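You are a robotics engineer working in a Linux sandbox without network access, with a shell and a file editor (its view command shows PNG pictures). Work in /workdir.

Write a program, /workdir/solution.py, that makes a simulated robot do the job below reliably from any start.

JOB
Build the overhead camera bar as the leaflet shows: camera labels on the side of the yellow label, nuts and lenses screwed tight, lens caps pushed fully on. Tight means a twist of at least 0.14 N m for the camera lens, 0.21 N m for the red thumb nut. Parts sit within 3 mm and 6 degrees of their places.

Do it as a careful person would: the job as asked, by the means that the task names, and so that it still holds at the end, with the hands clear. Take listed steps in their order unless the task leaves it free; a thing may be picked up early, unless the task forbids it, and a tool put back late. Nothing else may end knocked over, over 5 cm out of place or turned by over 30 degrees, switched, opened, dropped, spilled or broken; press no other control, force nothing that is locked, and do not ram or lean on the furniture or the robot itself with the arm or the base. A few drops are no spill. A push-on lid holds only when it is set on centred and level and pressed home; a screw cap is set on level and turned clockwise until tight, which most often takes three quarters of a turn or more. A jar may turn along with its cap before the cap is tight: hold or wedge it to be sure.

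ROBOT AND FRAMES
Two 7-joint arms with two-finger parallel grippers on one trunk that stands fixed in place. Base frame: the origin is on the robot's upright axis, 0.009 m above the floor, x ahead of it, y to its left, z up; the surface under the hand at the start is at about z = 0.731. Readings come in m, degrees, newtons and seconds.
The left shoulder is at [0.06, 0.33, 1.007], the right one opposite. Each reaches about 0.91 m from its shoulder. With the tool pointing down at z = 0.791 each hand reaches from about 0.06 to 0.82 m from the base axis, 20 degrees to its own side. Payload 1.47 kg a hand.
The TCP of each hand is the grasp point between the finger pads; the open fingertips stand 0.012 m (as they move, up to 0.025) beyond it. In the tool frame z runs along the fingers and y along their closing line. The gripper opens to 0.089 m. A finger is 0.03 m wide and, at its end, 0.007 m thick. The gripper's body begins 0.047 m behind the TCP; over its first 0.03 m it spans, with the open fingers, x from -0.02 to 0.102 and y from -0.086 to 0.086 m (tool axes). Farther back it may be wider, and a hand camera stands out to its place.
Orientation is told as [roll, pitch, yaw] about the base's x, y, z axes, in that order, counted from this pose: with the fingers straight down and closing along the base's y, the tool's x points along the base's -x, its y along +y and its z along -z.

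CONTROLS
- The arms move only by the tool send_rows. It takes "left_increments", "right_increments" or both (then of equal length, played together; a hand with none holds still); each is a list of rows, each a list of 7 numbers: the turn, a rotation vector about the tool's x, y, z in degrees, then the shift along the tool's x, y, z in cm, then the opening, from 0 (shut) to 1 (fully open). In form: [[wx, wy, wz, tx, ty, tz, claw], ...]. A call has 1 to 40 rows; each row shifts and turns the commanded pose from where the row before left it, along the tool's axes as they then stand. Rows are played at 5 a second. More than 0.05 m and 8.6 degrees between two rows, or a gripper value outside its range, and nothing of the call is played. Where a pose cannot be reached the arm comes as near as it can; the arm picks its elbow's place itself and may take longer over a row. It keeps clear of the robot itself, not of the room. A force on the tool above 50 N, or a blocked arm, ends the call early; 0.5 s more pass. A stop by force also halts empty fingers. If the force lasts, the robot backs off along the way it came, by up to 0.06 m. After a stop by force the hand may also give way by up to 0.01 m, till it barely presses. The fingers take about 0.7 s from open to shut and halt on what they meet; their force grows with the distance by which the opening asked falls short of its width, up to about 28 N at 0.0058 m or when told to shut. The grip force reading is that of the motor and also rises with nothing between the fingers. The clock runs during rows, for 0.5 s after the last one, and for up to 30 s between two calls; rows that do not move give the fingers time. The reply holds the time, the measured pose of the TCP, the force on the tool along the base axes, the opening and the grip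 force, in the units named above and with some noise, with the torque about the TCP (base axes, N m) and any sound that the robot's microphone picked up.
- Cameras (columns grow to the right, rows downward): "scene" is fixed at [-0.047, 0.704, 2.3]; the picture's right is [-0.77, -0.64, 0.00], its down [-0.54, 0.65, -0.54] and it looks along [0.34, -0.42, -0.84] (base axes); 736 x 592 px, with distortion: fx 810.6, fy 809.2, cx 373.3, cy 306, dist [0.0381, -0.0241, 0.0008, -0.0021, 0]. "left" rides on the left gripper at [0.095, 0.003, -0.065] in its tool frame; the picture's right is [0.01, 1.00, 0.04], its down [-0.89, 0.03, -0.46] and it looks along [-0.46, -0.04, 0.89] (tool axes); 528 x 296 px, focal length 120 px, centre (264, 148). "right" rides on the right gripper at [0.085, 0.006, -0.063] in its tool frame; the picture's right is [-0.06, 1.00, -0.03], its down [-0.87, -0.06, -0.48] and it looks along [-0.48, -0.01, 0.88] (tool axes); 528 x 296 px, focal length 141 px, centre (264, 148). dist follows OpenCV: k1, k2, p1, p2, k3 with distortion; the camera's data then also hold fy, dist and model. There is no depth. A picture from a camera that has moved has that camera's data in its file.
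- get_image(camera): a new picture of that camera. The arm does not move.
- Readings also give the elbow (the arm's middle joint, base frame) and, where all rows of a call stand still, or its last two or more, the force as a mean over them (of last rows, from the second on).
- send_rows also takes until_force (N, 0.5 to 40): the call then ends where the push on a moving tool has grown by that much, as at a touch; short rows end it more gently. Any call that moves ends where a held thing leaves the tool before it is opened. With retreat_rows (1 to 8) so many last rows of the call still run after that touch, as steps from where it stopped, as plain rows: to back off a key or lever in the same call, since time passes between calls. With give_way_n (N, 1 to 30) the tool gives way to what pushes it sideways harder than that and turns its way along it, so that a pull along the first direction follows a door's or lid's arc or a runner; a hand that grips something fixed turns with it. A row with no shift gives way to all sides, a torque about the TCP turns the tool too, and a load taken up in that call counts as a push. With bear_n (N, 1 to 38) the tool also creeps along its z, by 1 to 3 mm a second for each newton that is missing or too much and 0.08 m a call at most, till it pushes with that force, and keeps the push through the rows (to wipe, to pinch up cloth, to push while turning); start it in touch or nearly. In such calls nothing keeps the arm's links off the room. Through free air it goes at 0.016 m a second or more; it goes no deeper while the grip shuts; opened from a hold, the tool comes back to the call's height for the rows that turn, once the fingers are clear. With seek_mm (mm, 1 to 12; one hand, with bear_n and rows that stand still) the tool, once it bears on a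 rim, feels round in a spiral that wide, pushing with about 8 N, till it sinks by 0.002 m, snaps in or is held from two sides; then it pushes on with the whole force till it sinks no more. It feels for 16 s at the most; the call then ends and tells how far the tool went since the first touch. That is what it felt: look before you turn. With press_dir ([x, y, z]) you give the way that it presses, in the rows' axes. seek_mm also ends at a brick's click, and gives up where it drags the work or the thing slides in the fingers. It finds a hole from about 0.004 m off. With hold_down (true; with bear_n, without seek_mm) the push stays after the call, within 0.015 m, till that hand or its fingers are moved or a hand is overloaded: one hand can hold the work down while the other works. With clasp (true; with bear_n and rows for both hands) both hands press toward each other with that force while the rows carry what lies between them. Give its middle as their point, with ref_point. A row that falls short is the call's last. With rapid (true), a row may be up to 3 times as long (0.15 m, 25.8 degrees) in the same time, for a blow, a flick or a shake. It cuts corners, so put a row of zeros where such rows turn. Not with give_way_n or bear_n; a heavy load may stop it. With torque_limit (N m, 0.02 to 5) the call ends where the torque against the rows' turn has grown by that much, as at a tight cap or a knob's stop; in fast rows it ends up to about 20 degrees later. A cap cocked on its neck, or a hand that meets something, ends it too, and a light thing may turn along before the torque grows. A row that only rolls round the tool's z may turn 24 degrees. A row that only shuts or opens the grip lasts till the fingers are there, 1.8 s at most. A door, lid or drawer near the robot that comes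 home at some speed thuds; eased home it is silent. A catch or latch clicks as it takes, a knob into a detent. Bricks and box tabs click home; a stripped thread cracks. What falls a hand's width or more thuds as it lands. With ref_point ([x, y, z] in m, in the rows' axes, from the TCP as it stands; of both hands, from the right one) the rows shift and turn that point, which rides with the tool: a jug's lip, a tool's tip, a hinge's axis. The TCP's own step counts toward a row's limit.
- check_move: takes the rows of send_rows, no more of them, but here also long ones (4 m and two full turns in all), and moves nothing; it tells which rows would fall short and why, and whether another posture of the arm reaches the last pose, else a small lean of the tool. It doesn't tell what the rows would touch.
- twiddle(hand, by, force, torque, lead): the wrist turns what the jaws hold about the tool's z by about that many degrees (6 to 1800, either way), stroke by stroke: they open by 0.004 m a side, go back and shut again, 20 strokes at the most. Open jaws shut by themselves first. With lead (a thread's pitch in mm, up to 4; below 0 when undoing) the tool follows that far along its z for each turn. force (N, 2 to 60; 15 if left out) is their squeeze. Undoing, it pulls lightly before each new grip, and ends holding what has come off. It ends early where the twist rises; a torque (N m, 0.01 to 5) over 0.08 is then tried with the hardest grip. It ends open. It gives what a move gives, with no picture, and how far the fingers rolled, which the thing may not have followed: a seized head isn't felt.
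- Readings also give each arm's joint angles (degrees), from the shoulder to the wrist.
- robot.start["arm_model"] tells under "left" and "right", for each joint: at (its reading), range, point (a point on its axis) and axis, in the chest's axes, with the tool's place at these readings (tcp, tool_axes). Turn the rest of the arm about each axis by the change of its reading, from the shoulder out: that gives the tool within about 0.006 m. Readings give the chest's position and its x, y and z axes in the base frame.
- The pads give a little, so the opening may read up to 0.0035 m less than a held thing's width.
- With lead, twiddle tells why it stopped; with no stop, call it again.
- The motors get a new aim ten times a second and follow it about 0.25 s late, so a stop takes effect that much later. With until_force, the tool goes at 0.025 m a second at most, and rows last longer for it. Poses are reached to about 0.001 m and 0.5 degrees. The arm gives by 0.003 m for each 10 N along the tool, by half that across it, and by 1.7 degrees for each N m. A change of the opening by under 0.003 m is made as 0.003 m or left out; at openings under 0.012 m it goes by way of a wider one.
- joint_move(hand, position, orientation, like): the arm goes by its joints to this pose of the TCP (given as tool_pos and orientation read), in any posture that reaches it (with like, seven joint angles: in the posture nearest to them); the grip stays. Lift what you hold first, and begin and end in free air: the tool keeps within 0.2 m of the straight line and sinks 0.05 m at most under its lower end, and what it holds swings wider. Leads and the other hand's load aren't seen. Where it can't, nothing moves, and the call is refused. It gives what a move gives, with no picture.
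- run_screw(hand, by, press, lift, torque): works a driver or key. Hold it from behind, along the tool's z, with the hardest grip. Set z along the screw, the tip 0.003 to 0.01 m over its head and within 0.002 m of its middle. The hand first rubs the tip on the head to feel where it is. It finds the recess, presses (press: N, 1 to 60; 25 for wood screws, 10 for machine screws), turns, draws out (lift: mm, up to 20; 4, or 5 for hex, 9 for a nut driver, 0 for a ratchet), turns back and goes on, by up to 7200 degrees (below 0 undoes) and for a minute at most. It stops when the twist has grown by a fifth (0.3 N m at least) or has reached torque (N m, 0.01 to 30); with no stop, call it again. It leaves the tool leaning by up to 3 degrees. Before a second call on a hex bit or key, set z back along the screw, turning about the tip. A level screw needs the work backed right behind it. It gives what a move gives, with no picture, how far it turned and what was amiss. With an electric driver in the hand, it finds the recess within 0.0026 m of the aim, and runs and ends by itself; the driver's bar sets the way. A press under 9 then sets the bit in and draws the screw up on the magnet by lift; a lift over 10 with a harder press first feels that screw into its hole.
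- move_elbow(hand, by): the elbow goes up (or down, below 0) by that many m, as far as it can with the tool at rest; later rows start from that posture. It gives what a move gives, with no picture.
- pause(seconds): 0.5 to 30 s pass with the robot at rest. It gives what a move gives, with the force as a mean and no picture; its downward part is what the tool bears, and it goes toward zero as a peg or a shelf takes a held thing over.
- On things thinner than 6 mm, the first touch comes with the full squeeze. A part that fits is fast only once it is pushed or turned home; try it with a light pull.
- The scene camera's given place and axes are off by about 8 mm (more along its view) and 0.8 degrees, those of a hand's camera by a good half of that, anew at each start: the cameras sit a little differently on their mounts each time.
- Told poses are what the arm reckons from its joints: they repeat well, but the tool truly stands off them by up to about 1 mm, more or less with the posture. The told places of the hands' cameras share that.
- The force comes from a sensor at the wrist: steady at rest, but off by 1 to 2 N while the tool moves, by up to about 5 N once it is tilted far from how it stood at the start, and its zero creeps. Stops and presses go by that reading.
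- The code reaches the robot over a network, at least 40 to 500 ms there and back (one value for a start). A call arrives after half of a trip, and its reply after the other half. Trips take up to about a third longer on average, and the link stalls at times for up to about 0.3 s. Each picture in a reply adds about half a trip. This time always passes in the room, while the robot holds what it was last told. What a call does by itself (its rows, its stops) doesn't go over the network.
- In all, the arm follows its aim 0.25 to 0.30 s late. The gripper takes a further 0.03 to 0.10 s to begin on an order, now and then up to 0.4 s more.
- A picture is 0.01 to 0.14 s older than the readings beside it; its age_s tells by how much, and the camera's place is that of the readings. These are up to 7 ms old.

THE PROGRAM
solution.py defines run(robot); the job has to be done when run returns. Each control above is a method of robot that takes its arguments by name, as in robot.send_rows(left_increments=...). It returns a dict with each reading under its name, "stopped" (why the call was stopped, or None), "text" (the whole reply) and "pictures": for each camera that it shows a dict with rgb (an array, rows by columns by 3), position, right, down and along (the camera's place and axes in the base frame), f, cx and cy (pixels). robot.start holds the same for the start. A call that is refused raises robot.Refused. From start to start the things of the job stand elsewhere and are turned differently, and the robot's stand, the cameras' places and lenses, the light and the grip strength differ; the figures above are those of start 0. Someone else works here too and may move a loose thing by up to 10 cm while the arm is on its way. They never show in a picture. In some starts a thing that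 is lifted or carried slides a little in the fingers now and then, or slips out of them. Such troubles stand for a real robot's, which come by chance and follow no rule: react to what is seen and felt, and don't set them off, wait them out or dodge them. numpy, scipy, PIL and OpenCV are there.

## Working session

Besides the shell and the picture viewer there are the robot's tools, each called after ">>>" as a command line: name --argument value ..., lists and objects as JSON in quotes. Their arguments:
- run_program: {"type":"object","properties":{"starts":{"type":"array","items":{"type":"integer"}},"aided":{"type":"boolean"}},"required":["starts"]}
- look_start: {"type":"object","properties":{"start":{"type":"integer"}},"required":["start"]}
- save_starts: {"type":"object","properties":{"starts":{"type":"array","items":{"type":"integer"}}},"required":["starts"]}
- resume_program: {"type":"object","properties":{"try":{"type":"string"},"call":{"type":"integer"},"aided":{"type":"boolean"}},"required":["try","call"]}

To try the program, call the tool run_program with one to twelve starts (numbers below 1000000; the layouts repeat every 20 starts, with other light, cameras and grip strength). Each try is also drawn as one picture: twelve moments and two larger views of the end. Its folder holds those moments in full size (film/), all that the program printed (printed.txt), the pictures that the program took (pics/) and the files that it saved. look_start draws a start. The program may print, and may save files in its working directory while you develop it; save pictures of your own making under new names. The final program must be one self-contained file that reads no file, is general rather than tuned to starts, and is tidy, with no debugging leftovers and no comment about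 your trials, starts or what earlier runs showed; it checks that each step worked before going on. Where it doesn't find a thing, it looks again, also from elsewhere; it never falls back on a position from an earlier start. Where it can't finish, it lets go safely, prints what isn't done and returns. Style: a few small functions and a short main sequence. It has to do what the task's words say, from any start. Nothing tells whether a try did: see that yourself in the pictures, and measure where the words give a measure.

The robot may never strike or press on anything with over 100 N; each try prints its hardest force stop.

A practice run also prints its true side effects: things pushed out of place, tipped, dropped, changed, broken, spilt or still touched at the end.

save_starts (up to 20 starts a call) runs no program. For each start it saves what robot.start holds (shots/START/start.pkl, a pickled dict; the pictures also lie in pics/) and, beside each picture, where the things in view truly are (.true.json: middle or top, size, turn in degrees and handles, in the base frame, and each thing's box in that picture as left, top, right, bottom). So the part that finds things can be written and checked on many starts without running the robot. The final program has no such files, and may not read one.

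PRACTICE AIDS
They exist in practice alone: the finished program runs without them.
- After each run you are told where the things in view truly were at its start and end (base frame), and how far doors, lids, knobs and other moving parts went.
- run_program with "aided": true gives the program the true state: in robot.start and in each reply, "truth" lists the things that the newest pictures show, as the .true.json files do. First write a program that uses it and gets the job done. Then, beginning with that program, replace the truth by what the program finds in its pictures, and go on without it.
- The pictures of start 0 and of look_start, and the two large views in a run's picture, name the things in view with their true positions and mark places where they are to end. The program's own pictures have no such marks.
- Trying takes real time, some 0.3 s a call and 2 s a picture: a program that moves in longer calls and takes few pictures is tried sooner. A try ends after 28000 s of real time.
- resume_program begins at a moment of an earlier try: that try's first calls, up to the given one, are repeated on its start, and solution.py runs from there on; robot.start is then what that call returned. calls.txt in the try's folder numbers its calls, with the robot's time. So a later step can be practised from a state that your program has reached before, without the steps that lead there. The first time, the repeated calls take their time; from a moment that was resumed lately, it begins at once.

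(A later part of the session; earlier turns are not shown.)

>>> run_program --starts '[170,171,172,173,174,175,176,177,178,179,185,187]' --aided true

```text
start 170: the program ran to its end; ended at 4292 s after 1749 calls; force stops 0; side effects: none; picture: runs/033_start170/film.png
truly, at the start (base frame, m): camera bar middle [0.661, 0.129, 0.784], turned -86.0 degrees; clamp plate middle [0.759, 0.14, 0.764], turned 103.0 degrees; blue camera middle [0.499, 0.153, 0.771], turned -176.0 degrees; ring light middle [0.79, -0.079, 0.755], turned -20.0 degrees; orange lens cap middle [0.595, -0.032, 0.754], turned -170.0 degrees; blue camera middle [0.458, 0.312, 0.771], turned 23.0 degrees; ring light middle [0.708, -0.187, 0.755], turned 87.0 degrees; orange lens cap middle [0.599, -0.388, 0.754], turned -143.0 degrees; blue camera middle [0.578, 0.238, 0.771], turned -79.0 degrees; ring light middle [0.599, -0.207, 0.755], turned -137.0 degrees; orange lens cap middle [0.726, -0.258, 0.754], turned -60.0 degrees; bar spacer middle [0.543, 0.042, 0.764], turned -67.0 degrees; bar spacer middle [0.76, 0.32, 0.764], turned 88.0 degrees; camera lens middle [0.692, 0.591, 0.764], turned -56.0 degrees; camera lens middle [0.66, 0.351, 0.764], turned -126.0 degrees; camera lens middle [0.646, 0.439, 0.764], turned -173.0 degrees
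truly, at the end (base frame, m): camera bar middle [0.662, 0.129, 0.784], turned -86.0 degrees; clamp plate middle [0.662, 0.129, 0.802], turned 94.0 degrees; blue camera middle [0.662, 0.129, 0.785], turned -86.0 degrees; ring light middle [0.653, 0.255, 0.811], turned -114.0 degrees; orange lens cap middle [0.652, 0.255, 0.841], turned -169.0 degrees; blue camera middle [0.671, 0.003, 0.785], turned -86.0 degrees; ring light middle [0.662, 0.128, 0.811], turned 126.0 degrees; orange lens cap middle [0.67, 0.003, 0.841], turned 87.0 degrees; blue camera middle [0.653, 0.255, 0.785], turned -86.0 degrees; ring light middle [0.671, 0.003, 0.811], turned -60.0 degrees; orange lens cap middle [0.661, 0.129, 0.841], turned 12.0 degrees; bar spacer middle [0.667, 0.066, 0.784], turned -2.0 degrees; camera lens middle [0.671, 0.003, 0.823], turned -102.0 degrees; camera lens middle [0.653, 0.255, 0.823], turned -59.0 degrees; camera lens middle [0.662, 0.129, 0.823], turned 12.0 degrees; red thumb nut middle [0.657, 0.192, 0.813], turned -168.0 degrees
end clock 4291.6 real 4292 cpu 483

start 171: the program ran to its end; ended at 3537 s after 1339 calls; force stops 0; side effects: none; picture: runs/033_start171/film.png
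truly, at the start (base frame, m): camera bar middle [0.652, 0.121, 0.773], turned -92.0 degrees; clamp plate middle [0.742, 0.128, 0.75], turned 91.0 degrees; blue camera middle [0.759, 0.478, 0.758], turned 158.0 degrees; ring light middle [0.668, -0.268, 0.742], turned -143.0 degrees; orange lens cap middle [0.375, -0.142, 0.741], turned -126.0 degrees; blue camera middle [0.826, 0.314, 0.758], turned -40.0 degrees; ring light middle [0.594, -0.158, 0.742], turned -158.0 degrees; orange lens cap middle [0.86, -0.219, 0.741], turned -162.0 degrees; blue camera middle [0.689, 0.388, 0.758], turned 164.0 degrees; ring light middle [0.542, 0.096, 0.742], turned -109.0 degrees; orange lens cap middle [0.752, -0.079, 0.741], turned -3.0 degrees; bar spacer middle [0.683, 0.492, 0.751], turned 133.0 degrees; bar spacer middle [0.742, 0.327, 0.751], turned 84.0 degrees; camera lens middle [0.813, 0.108, 0.752], turned 22.0 degrees; camera lens middle [0.579, 0.297, 0.752], turned 163.0 degrees; camera lens middle [0.521, 0.193, 0.752], turned 77.0 degrees
truly, at the end (base frame, m): camera bar middle [0.652, 0.121, 0.773], turned -92.0 degrees; clamp plate middle [0.652, 0.121, 0.791], turned 88.0 degrees; blue camera middle [0.647, -0.013, 0.773], turned -92.0 degrees; ring light middle [0.648, -0.014, 0.802], turned -53.0 degrees; orange lens cap middle [0.652, 0.122, 0.833], turned -88.0 degrees; blue camera middle [0.652, 0.121, 0.773], turned -92.0 degrees; ring light middle [0.653, 0.121, 0.802], turned 48.0 degrees; orange lens cap middle [0.647, -0.014, 0.833], turned 150.0 degrees; blue camera middle [0.657, 0.256, 0.773], turned -92.0 degrees; ring light middle [0.657, 0.256, 0.802], turned -159.0 degrees; orange lens cap middle [0.657, 0.256, 0.833], turned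 137.0 degrees; camera lens middle [0.652, 0.121, 0.815], turned 12.0 degrees; camera lens middle [0.647, -0.014, 0.815], turned 30.0 degrees; camera lens middle [0.657, 0.256, 0.815], turned 16.0 degrees; red thumb nut middle [0.65, 0.054, 0.803], turned 38.0 degrees; red thumb nut middle [0.655, 0.189, 0.803], turned -117.0 degrees
end clock 3537.4 real 3756 cpu 477

start 172: the program ran to its end; ended at 4516 s after 2096 calls; force stops 0; side effects: rig lens0 is still touched; picture: runs/033_start172/film.png
truly, at the start (base frame, m): camera bar middle [0.545, 0.105, 0.766], turned 83.0 degrees; clamp plate middle [0.642, 0.138, 0.746], turned 83.0 degrees; blue camera middle [0.769, 0.425, 0.753], turned 59.0 degrees; ring light middle [0.72, -0.183, 0.738], turned 108.0 degrees; orange lens cap middle [0.648, -0.245, 0.738], turned -175.0 degrees; blue camera middle [0.403, 0.093, 0.753], turned -148.0 degrees; ring light middle [0.491, -0.136, 0.738], turned -41.0 degrees; orange lens cap middle [0.672, -0.113, 0.738], turned -17.0 degrees; blue camera middle [0.484, 0.434, 0.753], turned 73.0 degrees; ring light middle [0.568, -0.434, 0.738], turned -1.0 degrees; orange lens cap middle [0.41, -0.362, 0.738], turned -164.0 degrees; bar spacer middle [0.727, 0.04, 0.746], turned 107.0 degrees; bar spacer middle [0.726, 0.108, 0.746], turned 78.0 degrees; camera lens middle [0.456, 0.057, 0.747], turned 76.0 degrees; camera lens middle [0.664, 0.37, 0.747], turned 79.0 degrees; camera lens middle [0.567, 0.34, 0.747], turned -12.0 degrees
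truly, at the end (base frame, m): camera bar middle [0.544, 0.104, 0.766], turned 84.0 degrees; clamp plate middle [0.544, 0.103, 0.783], turned 84.0 degrees; ring light middle [0.72, -0.183, 0.738], turned 108.0 degrees; orange lens cap middle [0.648, -0.245, 0.738], turned -175.0 degrees; blue camera middle [0.53, -0.017, 0.767], turned 85.0 degrees; ring light middle [0.491, -0.136, 0.738], turned -41.0 degrees; orange lens cap middle [0.672, -0.113, 0.738], turned -17.0 degrees; ring light middle [0.568, -0.434, 0.738], turned -1.0 degrees; orange lens cap middle [0.41, -0.362, 0.738], turned -164.0 degrees; camera lens middle [0.544, 0.104, 0.804], turned 19.0 degrees; camera lens middle [0.53, -0.017, 0.804], turned -91.0 degrees
FAILED lens the lens was not where it should be
end clock 4515.9 real 5035 cpu 894

start 173: the program ran to its end; ended at 3376 s after 1364 calls; force stops 0; side effects: none; picture: runs/033_start173/film.png
truly, at the start (base frame, m): camera bar middle [0.612, -0.053, 0.782], turned -101.0 degrees; clamp plate middle [0.742, -0.001, 0.76], turned 91.0 degrees; blue camera middle [0.553, 0.269, 0.768], turned -146.0 degrees; ring light middle [0.5, -0.132, 0.753], turned -44.0 degrees; orange lens cap middle [0.578, -0.34, 0.752], turned -15.0 degrees; blue camera middle [0.4, 0.103, 0.768], turned 39.0 degrees; ring light middle [0.896, -0.33, 0.753], turned 162.0 degrees; orange lens cap middle [0.383, -0.29, 0.752], turned -63.0 degrees; blue camera middle [0.527, 0.194, 0.768], turned 102.0 degrees; ring light middle [0.73, -0.365, 0.753], turned -47.0 degrees; orange lens cap middle [0.512, -0.223, 0.752], turned 167.0 degrees; bar spacer middle [0.687, -0.053, 0.761], turned 51.0 degrees; bar spacer middle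 [0.815, 0.076, 0.761], turned -17.0 degrees; camera lens middle [0.436, -0.054, 0.762], turned -131.0 degrees; camera lens middle [0.528, -0.016, 0.762], turned -63.0 degrees; camera lens middle [0.52, 0.126, 0.762], turned 157.0 degrees
truly, at the end (base frame, m): camera bar middle [0.611, -0.053, 0.782], turned -101.0 degrees; clamp plate middle [0.611, -0.053, 0.799], turned 79.0 degrees; blue camera middle [0.587, -0.176, 0.782], turned -101.0 degrees; ring light middle [0.635, 0.07, 0.808], turned -36.0 degrees; orange lens cap middle [0.611, -0.053, 0.837], turned 16.0 degrees; blue camera middle [0.611, -0.053, 0.782], turned -101.0 degrees; ring light middle [0.588, -0.176, 0.808], turned -90.0 degrees; orange lens cap middle [0.587, -0.176, 0.837], turned -40.0 degrees; blue camera middle [0.635, 0.07, 0.782], turned -101.0 degrees; ring light middle [0.611, -0.053, 0.808], turned 37.0 degrees; orange lens cap middle [0.634, 0.07, 0.837], turned -158.0 degrees; camera lens middle [0.611, -0.053, 0.82], turned 102.0 degrees; camera lens middle [0.635, 0.07, 0.82], turned -142.0 degrees; camera lens middle [0.587, -0.176, 0.82], turned -98.0 degrees; red thumb nut middle [0.6, -0.114, 0.81], turned -129.0 degrees; red thumb nut middle [0.623, 0.009, 0.81], turned -107.0 degrees
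end clock 3376.2 real 3722 cpu 473

start 174: the program ran to its end; ended at 3698 s after 1918 calls; force stops 1, the hardest at 66 N; side effects: none; picture: runs/033_start174/film.png
truly, at the start (base frame, m): camera bar middle [0.524, -0.114, 0.775], turned -118.0 degrees; clamp plate middle [0.684, -0.079, 0.755], turned 66.0 degrees; blue camera middle [0.536, 0.121, 0.762], turned -173.0 degrees; ring light middle [0.752, -0.216, 0.747], turned -178.0 degrees; orange lens cap middle [0.619, -0.31, 0.746], turned 51.0 degrees; blue camera middle [0.641, 0.331, 0.762], turned 132.0 degrees; ring light middle [0.385, -0.481, 0.747], turned 130.0 degrees; orange lens cap middle [0.528, -0.511, 0.746], turned -83.0 degrees; blue camera middle [0.485, 0.183, 0.762], turned -103.0 degrees; ring light middle [0.745, -0.448, 0.747], turned -121.0 degrees; orange lens cap middle [0.765, -0.141, 0.746], turned 69.0 degrees; bar spacer middle [0.521, 0.402, 0.755], turned 178.0 degrees; bar spacer middle [0.667, 0.172, 0.755], turned 71.0 degrees; camera lens middle [0.79, 0.078, 0.756], turned -15.0 degrees; camera lens middle [0.486, 0.259, 0.756], turned -118.0 degrees; camera lens middle [0.787, -0.021, 0.756], turned 75.0 degrees
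truly, at the end (base frame, m): camera bar middle [0.342, -0.13, 0.775], turned -77.0 degrees; clamp plate middle [0.342, -0.13, 0.791], turned 104.0 degrees; blue camera middle [0.314, -0.013, 0.775], turned -75.0 degrees; ring light middle [0.752, -0.216, 0.747], turned -178.0 degrees; orange lens cap middle [0.619, -0.31, 0.746], turned 51.0 degrees; blue camera middle [0.371, -0.248, 0.775], turned -76.0 degrees; ring light middle [0.385, -0.481, 0.747], turned 130.0 degrees; orange lens cap middle [0.528, -0.511, 0.746], turned -83.0 degrees; blue camera middle [0.342, -0.13, 0.775], turned -77.0 degrees; ring light middle [0.745, -0.448, 0.747], turned -121.0 degrees; orange lens cap middle [0.765, -0.141, 0.746], turned 69.0 degrees; bar spacer middle [0.328, -0.072, 0.774], turned 98.0 degrees; camera lens middle [0.806, 0.159, 0.756], turned -101.0 degrees; camera lens middle [0.314, -0.013, 0.812], turned -175.0 degrees; camera lens middle [0.773, 0.046, 0.756], turned 21.0 degrees; red thumb nut middle [0.328, -0.071, 0.808], turned -112.0 degrees
FAILED nut the nut has moved
kages/numpy/_core/_methods.py", line 47, in _amin
    return umr_minimum(a, axis, None, out, keepdims, initial, where)
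ValueError: zero-size array to reduction operation minimum which has no identity

end clock 3697.7 real 4138 cpu 622

start 175: the program ran to its end; ended at 3981 s after 1632 calls; force stops 0; side effects: none; picture: runs/033_start175/film.png
truly, at the start (base frame, m): camera bar middle [0.564, -0.018, 0.772], turned -97.0 degrees; clamp plate middle [0.701, -0.048, 0.751], turned 83.0 degrees; blue camera middle [0.385, 0.259, 0.758], turned 111.0 degrees; ring light middle [0.742, -0.502, 0.743], turned -90.0 degrees; orange lens cap middle [0.501, 0.003, 0.742], turned 141.0 degrees; blue camera middle [0.717, 0.262, 0.758], turned -19.0 degrees; ring light middle [0.425, -0.273, 0.743], turned 179.0 degrees; orange lens cap middle [0.629, -0.086, 0.742], turned -51.0 degrees; blue camera middle [0.784, 0.22, 0.758], turned 138.0 degrees; ring light middle [0.625, -0.265, 0.743], turned -121.0 degrees; orange lens cap middle [0.688, -0.267, 0.742], turned 137.0 degrees; bar spacer middle [0.636, 0.08, 0.751], turned 96.0 degrees; bar spacer middle [0.523, 0.437, 0.751], turned -1.0 degrees; camera lens middle [0.754, 0.444, 0.752], turned 87.0 degrees; camera lens middle [0.59, 0.271, 0.752], turned -138.0 degrees; camera lens middle [0.609, 0.344, 0.752], turned 108.0 degrees
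truly, at the end (base frame, m): camera bar middle [0.564, -0.018, 0.772], turned -97.0 degrees; clamp plate middle [0.564, -0.018, 0.789], turned 83.0 degrees; blue camera middle [0.563, -0.018, 0.772], turned -97.0 degrees; ring light middle [0.742, -0.502, 0.743], turned -90.0 degrees; orange lens cap middle [0.5, 0.052, 0.742], turned 136.0 degrees; blue camera middle [0.549, -0.144, 0.772], turned -97.0 degrees; ring light middle [0.425, -0.273, 0.743], turned 179.0 degrees; orange lens cap middle [0.653, -0.09, 0.742], turned -51.0 degrees; blue camera middle [0.578, 0.107, 0.772], turned -97.0 degrees; ring light middle [0.625, -0.265, 0.743], turned -121.0 degrees; orange lens cap middle [0.688, -0.267, 0.742], turned 137.0 degrees; camera lens middle [0.754, 0.444, 0.752], turned 87.0 degrees; camera lens middle [0.59, 0.271, 0.752], turned -138.0 degrees; camera lens middle [0.609, 0.344, 0.752], turned 108.0 degrees; red thumb nut middle [0.382, 0.014, 0.744], turned 173.0 degrees
FAILED nut the grip missed the nut
FAILED nut the grip missed the nut
end clock 3980.4 real 3931 cpu 686

start 176: the program ran to its end; ended at 2822 s after 1389 calls; force stops 0; side effects: none; picture: runs/033_start176/film.png
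truly, at the start (base frame, m): camera bar middle [0.602, 0.002, 0.771], turned -104.0 degrees; clamp plate middle [0.693, -0.035, 0.752], turned -91.0 degrees; blue camera middle [0.76, 0.021, 0.758], turned -7.0 degrees; ring light middle [0.57, -0.287, 0.744], turned -26.0 degrees; orange lens cap middle [0.573, -0.373, 0.743], turned -59.0 degrees; blue camera middle [0.413, 0.178, 0.758], turned -170.0 degrees; ring light middle [0.495, -0.041, 0.744], turned 136.0 degrees; orange lens cap middle [0.72, -0.465, 0.743], turned -96.0 degrees; blue camera middle [0.575, 0.254, 0.758], turned -106.0 degrees; ring light middle [0.45, -0.268, 0.744], turned 36.0 degrees; orange lens cap middle [0.748, -0.411, 0.743], turned 3.0 degrees; bar spacer middle [0.486, 0.031, 0.751], turned 89.0 degrees; bar spacer middle [0.515, 0.384, 0.751], turned -150.0 degrees; camera lens middle [0.857, 0.287, 0.752], turned 177.0 degrees; camera lens middle [0.743, 0.203, 0.752], turned 127.0 degrees; camera lens middle [0.699, 0.29, 0.752], turned 160.0 degrees
truly, at the end (base frame, m): camera bar middle [0.602, 0.002, 0.771], turned -104.0 degrees; clamp plate middle [0.541, 0.01, 0.746], turned -99.0 degrees; blue camera middle [0.602, 0.001, 0.771], turned -104.0 degrees; ring light middle [0.57, -0.287, 0.744], turned -26.0 degrees; orange lens cap middle [0.573, -0.373, 0.743], turned -59.0 degrees; blue camera middle [0.575, -0.111, 0.771], turned -104.0 degrees; ring light middle [0.488, -0.042, 0.744], turned 136.0 degrees; orange lens cap middle [0.72, -0.465, 0.743], turned -96.0 degrees; blue camera middle [0.63, 0.115, 0.771], turned -104.0 degrees; ring light middle [0.45, -0.268, 0.744], turned 36.0 degrees; orange lens cap middle [0.748, -0.411, 0.743], turned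 3.0 degrees; bar spacer middle [0.616, 0.058, 0.77], turned -77.0 degrees; bar spacer middle [0.589, -0.056, 0.77], turned 149.0 degrees; camera lens middle [0.857, 0.287, 0.752], turned 177.0 degrees; camera lens middle [0.743, 0.203, 0.752], turned 127.0 degrees; camera lens middle [0.699, 0.29, 0.752], turned 160.0 degrees
FAILED plate no plate can be brought to its place
end clock 2821.5 real 3484 cpu 672

start 177: the program ran to its end; ended at 5313 s after 2437 calls; force stops 0; side effects: none; picture: runs/033_start177/film.png
truly, at the start (base frame, m): camera bar middle [0.456, 0.131, 0.783], turned 136.0 degrees; clamp plate middle [0.669, -0.016, 0.76], turned 98.0 degrees; blue camera middle [0.442, 0.336, 0.769], turned 172.0 degrees; ring light middle [0.623, -0.342, 0.753], turned -72.0 degrees; orange lens cap middle [0.413, -0.071, 0.752], turned 174.0 degrees; blue camera middle [0.758, -0.005, 0.769], turned 68.0 degrees; ring light middle [0.704, -0.344, 0.753], turned 107.0 degrees; orange lens cap middle [0.491, -0.391, 0.752], turned -156.0 degrees; blue camera middle [0.568, 0.364, 0.769], turned -101.0 degrees; ring light middle [0.577, -0.173, 0.753], turned 23.0 degrees; orange lens cap middle [0.515, -0.105, 0.752], turned 1.0 degrees; bar spacer middle [0.54, 0.446, 0.762], turned -153.0 degrees; bar spacer middle [0.742, 0.246, 0.762], turned -114.0 degrees; camera lens middle [0.839, 0.244, 0.763], turned -151.0 degrees; camera lens middle [0.738, 0.167, 0.763], turned -32.0 degrees; camera lens middle [0.667, 0.194, 0.763], turned 112.0 degrees
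truly, at the end (base frame, m): camera bar middle [0.456, 0.131, 0.783], turned 136.0 degrees; clamp plate middle [0.456, 0.13, 0.801], turned 136.0 degrees; blue camera middle [0.455, 0.131, 0.784], turned 136.0 degrees; ring light middle [0.456, 0.131, 0.811], turned 62.0 degrees; orange lens cap middle [0.455, 0.131, 0.842], turned -170.0 degrees; blue camera middle [0.551, 0.039, 0.784], turned 136.0 degrees; ring light middle [0.361, 0.222, 0.811], turned -102.0 degrees; orange lens cap middle [0.36, 0.223, 0.842], turned -135.0 degrees; blue camera middle [0.361, 0.223, 0.784], turned 136.0 degrees; ring light middle [0.551, 0.039, 0.811], turned 145.0 degrees; orange lens cap middle [0.55, 0.039, 0.842], turned 99.0 degrees; bar spacer middle [0.504, 0.085, 0.783], turned 163.0 degrees; bar spacer middle [0.61, 0.071, 0.754], turned -94.0 degrees; camera lens middle [0.361, 0.223, 0.824], turned 0.0 degrees; camera lens middle [0.551, 0.039, 0.824], turned 61.0 degrees; camera lens middle [0.455, 0.131, 0.824], turned 18.0 degrees
FAILED spacer the spacer was not where it should be
end clock 5313.4 real 5346 cpu 856

start 178: the program ran to its end; ended at 2639 s after 1227 calls; force stops 0; side effects: rig camera0 on the floor; picture: runs/033_start178/film.png
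truly, at the start (base frame, m): camera bar middle [0.484, -0.017, 0.779], turned -146.0 degrees; clamp plate middle [0.692, -0.091, 0.756], turned 81.0 degrees; blue camera middle [0.8, 0.224, 0.764], turned 110.0 degrees; ring light middle [0.693, -0.46, 0.748], turned -33.0 degrees; orange lens cap middle [0.585, -0.296, 0.747], turned -130.0 degrees; blue camera middle [0.596, 0.228, 0.764], turned 119.0 degrees; ring light middle [0.82, -0.472, 0.748], turned -50.0 degrees; orange lens cap middle [0.614, -0.177, 0.747], turned -85.0 degrees; blue camera middle [0.707, 0.116, 0.764], turned 1.0 degrees; ring light middle [0.484, -0.413, 0.748], turned -121.0 degrees; orange lens cap middle [0.459, -0.525, 0.747], turned 111.0 degrees; bar spacer middle [0.474, -0.15, 0.757], turned -168.0 degrees; bar spacer middle [0.666, 0.26, 0.757], turned 4.0 degrees; camera lens middle [0.445, 0.181, 0.758], turned 27.0 degrees; camera lens middle [0.783, -0.013, 0.758], turned -174.0 degrees; camera lens middle [0.454, 0.103, 0.758], turned 115.0 degrees
truly, at the end (base frame, m): camera bar middle [0.484, -0.017, 0.779], turned -146.0 degrees; clamp plate middle [0.692, -0.091, 0.756], turned 81.0 degrees; ring light middle [0.693, -0.46, 0.748], turned -33.0 degrees; orange lens cap middle [0.585, -0.296, 0.747], turned -130.0 degrees; blue camera middle [0.484, -0.017, 0.779], turned -146.0 degrees; ring light middle [0.82, -0.472, 0.748], turned -50.0 degrees; orange lens cap middle [0.614, -0.177, 0.747], turned -85.0 degrees; blue camera middle [0.595, 0.059, 0.779], turned -146.0 degrees; ring light middle [0.484, -0.413, 0.748], turned -121.0 degrees; orange lens cap middle [0.459, -0.525, 0.747], turned 111.0 degrees; bar spacer middle [0.474, -0.15, 0.757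], turned -168.0 degrees; bar spacer middle [0.666, 0.26, 0.757], turned 4.0 degrees; camera lens middle [0.445, 0.181, 0.758], turned 27.0 degrees; camera lens middle [0.783, -0.013, 0.758], turned -174.0 degrees; camera lens middle [0.454, 0.103, 0.758], turned 115.0 degrees; red thumb nut middle [0.557, -0.149, 0.75], turned 88.0 degrees
FAILED camera no camera can be brought to its place
end clock 2638.7 real 3164 cpu 614

start 179: the program ran to its end; ended at 3991 s after 1668 calls; force stops 0; side effects: none; picture: runs/033_start179/film.png
truly, at the start (base frame, m): camera bar middle [0.672, -0.144, 0.77], turned 109.0 degrees; clamp plate middle [0.733, -0.017, 0.75], turned -71.0 degrees; blue camera middle [0.585, 0.201, 0.757], turned 107.0 degrees; ring light middle [0.676, -0.546, 0.742], turned 127.0 degrees; orange lens cap middle [0.614, -0.473, 0.741], turned -119.0 degrees; blue camera middle [0.554, -0.072, 0.757], turned -41.0 degrees; ring light middle [0.819, -0.265, 0.742], turned -147.0 degrees; orange lens cap middle [0.509, -0.277, 0.741], turned 161.0 degrees; blue camera middle [0.688, 0.408, 0.757], turned 112.0 degrees; ring light middle [0.647, -0.378, 0.742], turned -180.0 degrees; orange lens cap middle [0.823, -0.575, 0.741], turned 113.0 degrees; bar spacer middle [0.903, 0.233, 0.75], turned -154.0 degrees; bar spacer middle [0.724, 0.202, 0.75], turned 174.0 degrees; camera lens middle [0.487, 0.068, 0.751], turned 158.0 degrees; camera lens middle [0.425, -0.039, 0.751], turned -57.0 degrees; camera lens middle [0.456, 0.265, 0.751], turned -99.0 degrees
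truly, at the end (base frame, m): camera bar middle [0.671, -0.144, 0.77], turned 109.0 degrees; clamp plate middle [0.672, -0.144, 0.787], turned 109.0 degrees; blue camera middle [0.671, -0.144, 0.771], turned 110.0 degrees; ring light middle [0.631, -0.026, 0.797], turned -100.0 degrees; orange lens cap middle [0.711, -0.263, 0.826], turned -97.0 degrees; blue camera middle [0.711, -0.263, 0.771], turned 109.0 degrees; ring light middle [0.671, -0.144, 0.797], turned -59.0 degrees; orange lens cap middle [0.671, -0.145, 0.826], turned 163.0 degrees; blue camera middle [0.631, -0.026, 0.771], turned 109.0 degrees; ring light middle [0.712, -0.263, 0.797], turned 104.0 degrees; orange lens cap middle [0.631, -0.026, 0.826], turned 66.0 degrees; bar spacer middle [0.652, -0.085, 0.77], turned 2.0 degrees; bar spacer middle [0.691, -0.204, 0.77], turned -154.0 degrees; camera lens middle [0.671, -0.144, 0.809], turned -44.0 degrees; camera lens middle [0.711, -0.263, 0.809], turned -156.0 degrees; camera lens middle [0.631, -0.026, 0.809], turned 138.0 degrees
end clock 3991.1 real 4306 cpu 613

start 185: the program ran to its end; ended at 3308 s after 1581 calls; force stops 0; side effects: none; picture: runs/033_start185/film.png
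truly, at the start (base frame, m): camera bar middle [0.487, 0.059, 0.769], turned 127.0 degrees; clamp plate middle [0.669, 0.054, 0.75], turned 83.0 degrees; blue camera middle [0.89, 0.223, 0.756], turned -154.0 degrees; ring light middle [0.76, -0.163, 0.742], turned -1.0 degrees; orange lens cap middle [0.668, -0.503, 0.741], turned -171.0 degrees; blue camera middle [0.704, 0.294, 0.756], turned 60.0 degrees; ring light middle [0.712, -0.353, 0.742], turned -65.0 degrees; orange lens cap middle [0.648, -0.175, 0.741], turned -165.0 degrees; blue camera middle [0.445, 0.271, 0.756], turned -27.0 degrees; ring light middle [0.587, -0.423, 0.742], turned -68.0 degrees; orange lens cap middle [0.508, -0.163, 0.741], turned 68.0 degrees; bar spacer middle [0.619, 0.326, 0.749], turned 170.0 degrees; bar spacer middle [0.61, 0.376, 0.749], turned 119.0 degrees; camera lens middle [0.64, 0.481, 0.75], turned -17.0 degrees; camera lens middle [0.754, 0.042, 0.75], turned 150.0 degrees; camera lens middle [0.722, 0.391, 0.75], turned -67.0 degrees
truly, at the end (base frame, m): camera bar middle [0.487, 0.059, 0.769], turned 127.0 degrees; clamp plate middle [0.486, 0.059, 0.785], turned 127.0 degrees; blue camera middle [0.415, 0.153, 0.769], turned 127.0 degrees; ring light middle [0.76, -0.163, 0.742], turned -1.0 degrees; orange lens cap middle [0.668, -0.503, 0.741], turned -171.0 degrees; blue camera middle [0.487, 0.059, 0.769], turned 127.0 degrees; ring light middle [0.712, -0.353, 0.742], turned -65.0 degrees; orange lens cap middle [0.648, -0.175, 0.741], turned -165.0 degrees; blue camera middle [0.558, -0.035, 0.769], turned 127.0 degrees; ring light middle [0.587, -0.423, 0.742], turned -68.0 degrees; orange lens cap middle [0.508, -0.163, 0.741], turned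 68.0 degrees; bar spacer middle [0.522, 0.012, 0.768], turned -173.0 degrees; bar spacer middle [0.451, 0.106, 0.768], turned 83.0 degrees; camera lens middle [0.64, 0.481, 0.75], turned -17.0 degrees; camera lens middle [0.754, 0.042, 0.75], turned 150.0 degrees; camera lens middle [0.722, 0.391, 0.75], turned -67.0 degrees
FAILED nut the grip missed the nut
FAILED nut no nut can be brought to its place
end clock 3307.7 real 3344 cpu 541

start 187: the program ran to its end; ended at 7137 s after 3448 calls; force stops 0; side effects: rig ring2 on the floor; picture: runs/033_start187/film.png
truly, at the start (base frame, m): camera bar middle [0.624, -0.288, 0.768], turned -102.0 degrees; clamp plate middle [0.704, -0.271, 0.749], turned 78.0 degrees; blue camera middle [0.745, -0.031, 0.755], turned 176.0 degrees; ring light middle [0.447, -0.422, 0.741], turned 75.0 degrees; orange lens cap middle [0.553, -0.482, 0.74], turned 17.0 degrees; blue camera middle [0.704, 0.146, 0.755], turned 88.0 degrees; ring light middle [0.479, -0.694, 0.741], turned 146.0 degrees; orange lens cap middle [0.587, -0.732, 0.74], turned -99.0 degrees; blue camera middle [0.757, 0.078, 0.755], turned -101.0 degrees; ring light middle [0.786, -0.306, 0.741], turned -163.0 degrees; orange lens cap middle [0.75, -0.426, 0.74], turned 73.0 degrees; bar spacer middle [0.822, -0.18, 0.748], turned -175.0 degrees; bar spacer middle [0.628, 0.185, 0.748], turned 166.0 degrees; camera lens middle [0.642, -0.008, 0.749], turned 78.0 degrees; camera lens middle [0.513, 0.117, 0.749], turned -177.0 degrees; camera lens middle [0.513, -0.078, 0.749], turned 158.0 degrees
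truly, at the end (base frame, m): camera bar middle [0.62, -0.287, 0.768], turned -103.0 degrees; clamp plate middle [0.62, -0.287, 0.783], turned 77.0 degrees; blue camera middle [0.646, -0.173, 0.768], turned -103.0 degrees; ring light middle [0.646, -0.173, 0.792], turned 171.0 degrees; orange lens cap middle [0.553, -0.482, 0.74], turned 17.0 degrees; blue camera middle [0.593, -0.402, 0.768], turned -102.0 degrees; ring light middle [0.621, -0.288, 0.792], turned -86.0 degrees; orange lens cap middle [0.587, -0.732, 0.74], turned -99.0 degrees; blue camera middle [0.62, -0.288, 0.768], turned -103.0 degrees; orange lens cap middle [0.686, -0.241, 0.74], turned 72.0 degrees; camera lens middle [0.62, -0.288, 0.804], turned 146.0 degrees; camera lens middle [0.593, -0.402, 0.804], turned -67.0 degrees; camera lens middle [0.646, -0.173, 0.804], turned 41.0 degrees; red thumb nut middle [0.607, -0.345, 0.794], turned 157.0 degrees; red thumb nut middle [0.633, -0.23, 0.794], turned 25.0 degrees
FAILED ring light no ring light can be brought to its place
FAILED cap no cap can be brought to its place
end clock 7137.3 real 6607 cpu 1524
```

```bash
cd /workdir && wc -l src/*.py && ls dev runs | head -150
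```

```text
   93 src/a_core.py
  134 src/b_arm.py
  236 src/c_shapes.py
  190 src/d_view.py
  213 src/e_find.py
  218 src/f_bench.py
  132 src/g_plan.py
  127 src/h_handle.py
  111 src/z_main.py
 1454 total
dev:
base.py
drops.py
e1.py
e10.py
e11.py
e12.py
e13.py
e14.py
e2.py
e20.py
e3.py
e4.py
e5.py
e6.py
e7.py
e8.py
e9.py
log.py
mech.py
mock.py
mont.py
off.py
par.sh
show.py
sub.py
t1.py
t10.py
t11.py
t12.py
t13.py
t14.py
t15.py
t16.py
t17.py
t18.py
t19.py
t2.py
t20.py
t21.py
t22.py
t23.py
t3.py
t4.py
t5.py
t6.py
t7.py
t8.py
t9.py

runs:
002_start1
004_start0
005_start20
006_start1
007_start21
008_start21
009_start0
009_start11
009_start13
009_start14
009_start17
009_start18
009_start19
009_start2
009_start4
009_start5
009_start6
009_start7
010_start11
010_start19
010_start4
010_start5
010_start6
010_start7
011_start21
012_start21
013_start21
014_start21
015_start21
016_start21
017_start21
018_start21
019_start21
020_start21
021_start22
021_start23
021_start25
021_start26
021_start27
021_start28
021_start39
021_start40
022_start101
022_start103
023_start101
023_start102
023_start103
023_start107
024_start101
024_start102
024_start103
024_start104
025_start101
025_start103
025_start105
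025_start106
025_start107
025_start109
026_start105
026_start106
026_start110
026_start119
027_start125
027_start126
027_start130
027_start131
027_start132
027_start133
027_start134
027_start135
027_start136
027_start137
027_start138
027_start139
028_start140
028_start141
028_start142
028_start143
028_start144
028_start147
028_start148
028_start149
028_start160
028_start161
028_start162
028_start168
029_start170
029_start171
029_start172
029_start173
029_start174
029_start175
029_start176
029_start177
029_start178
029_start179
029_start182
029_start185
030_start182
```

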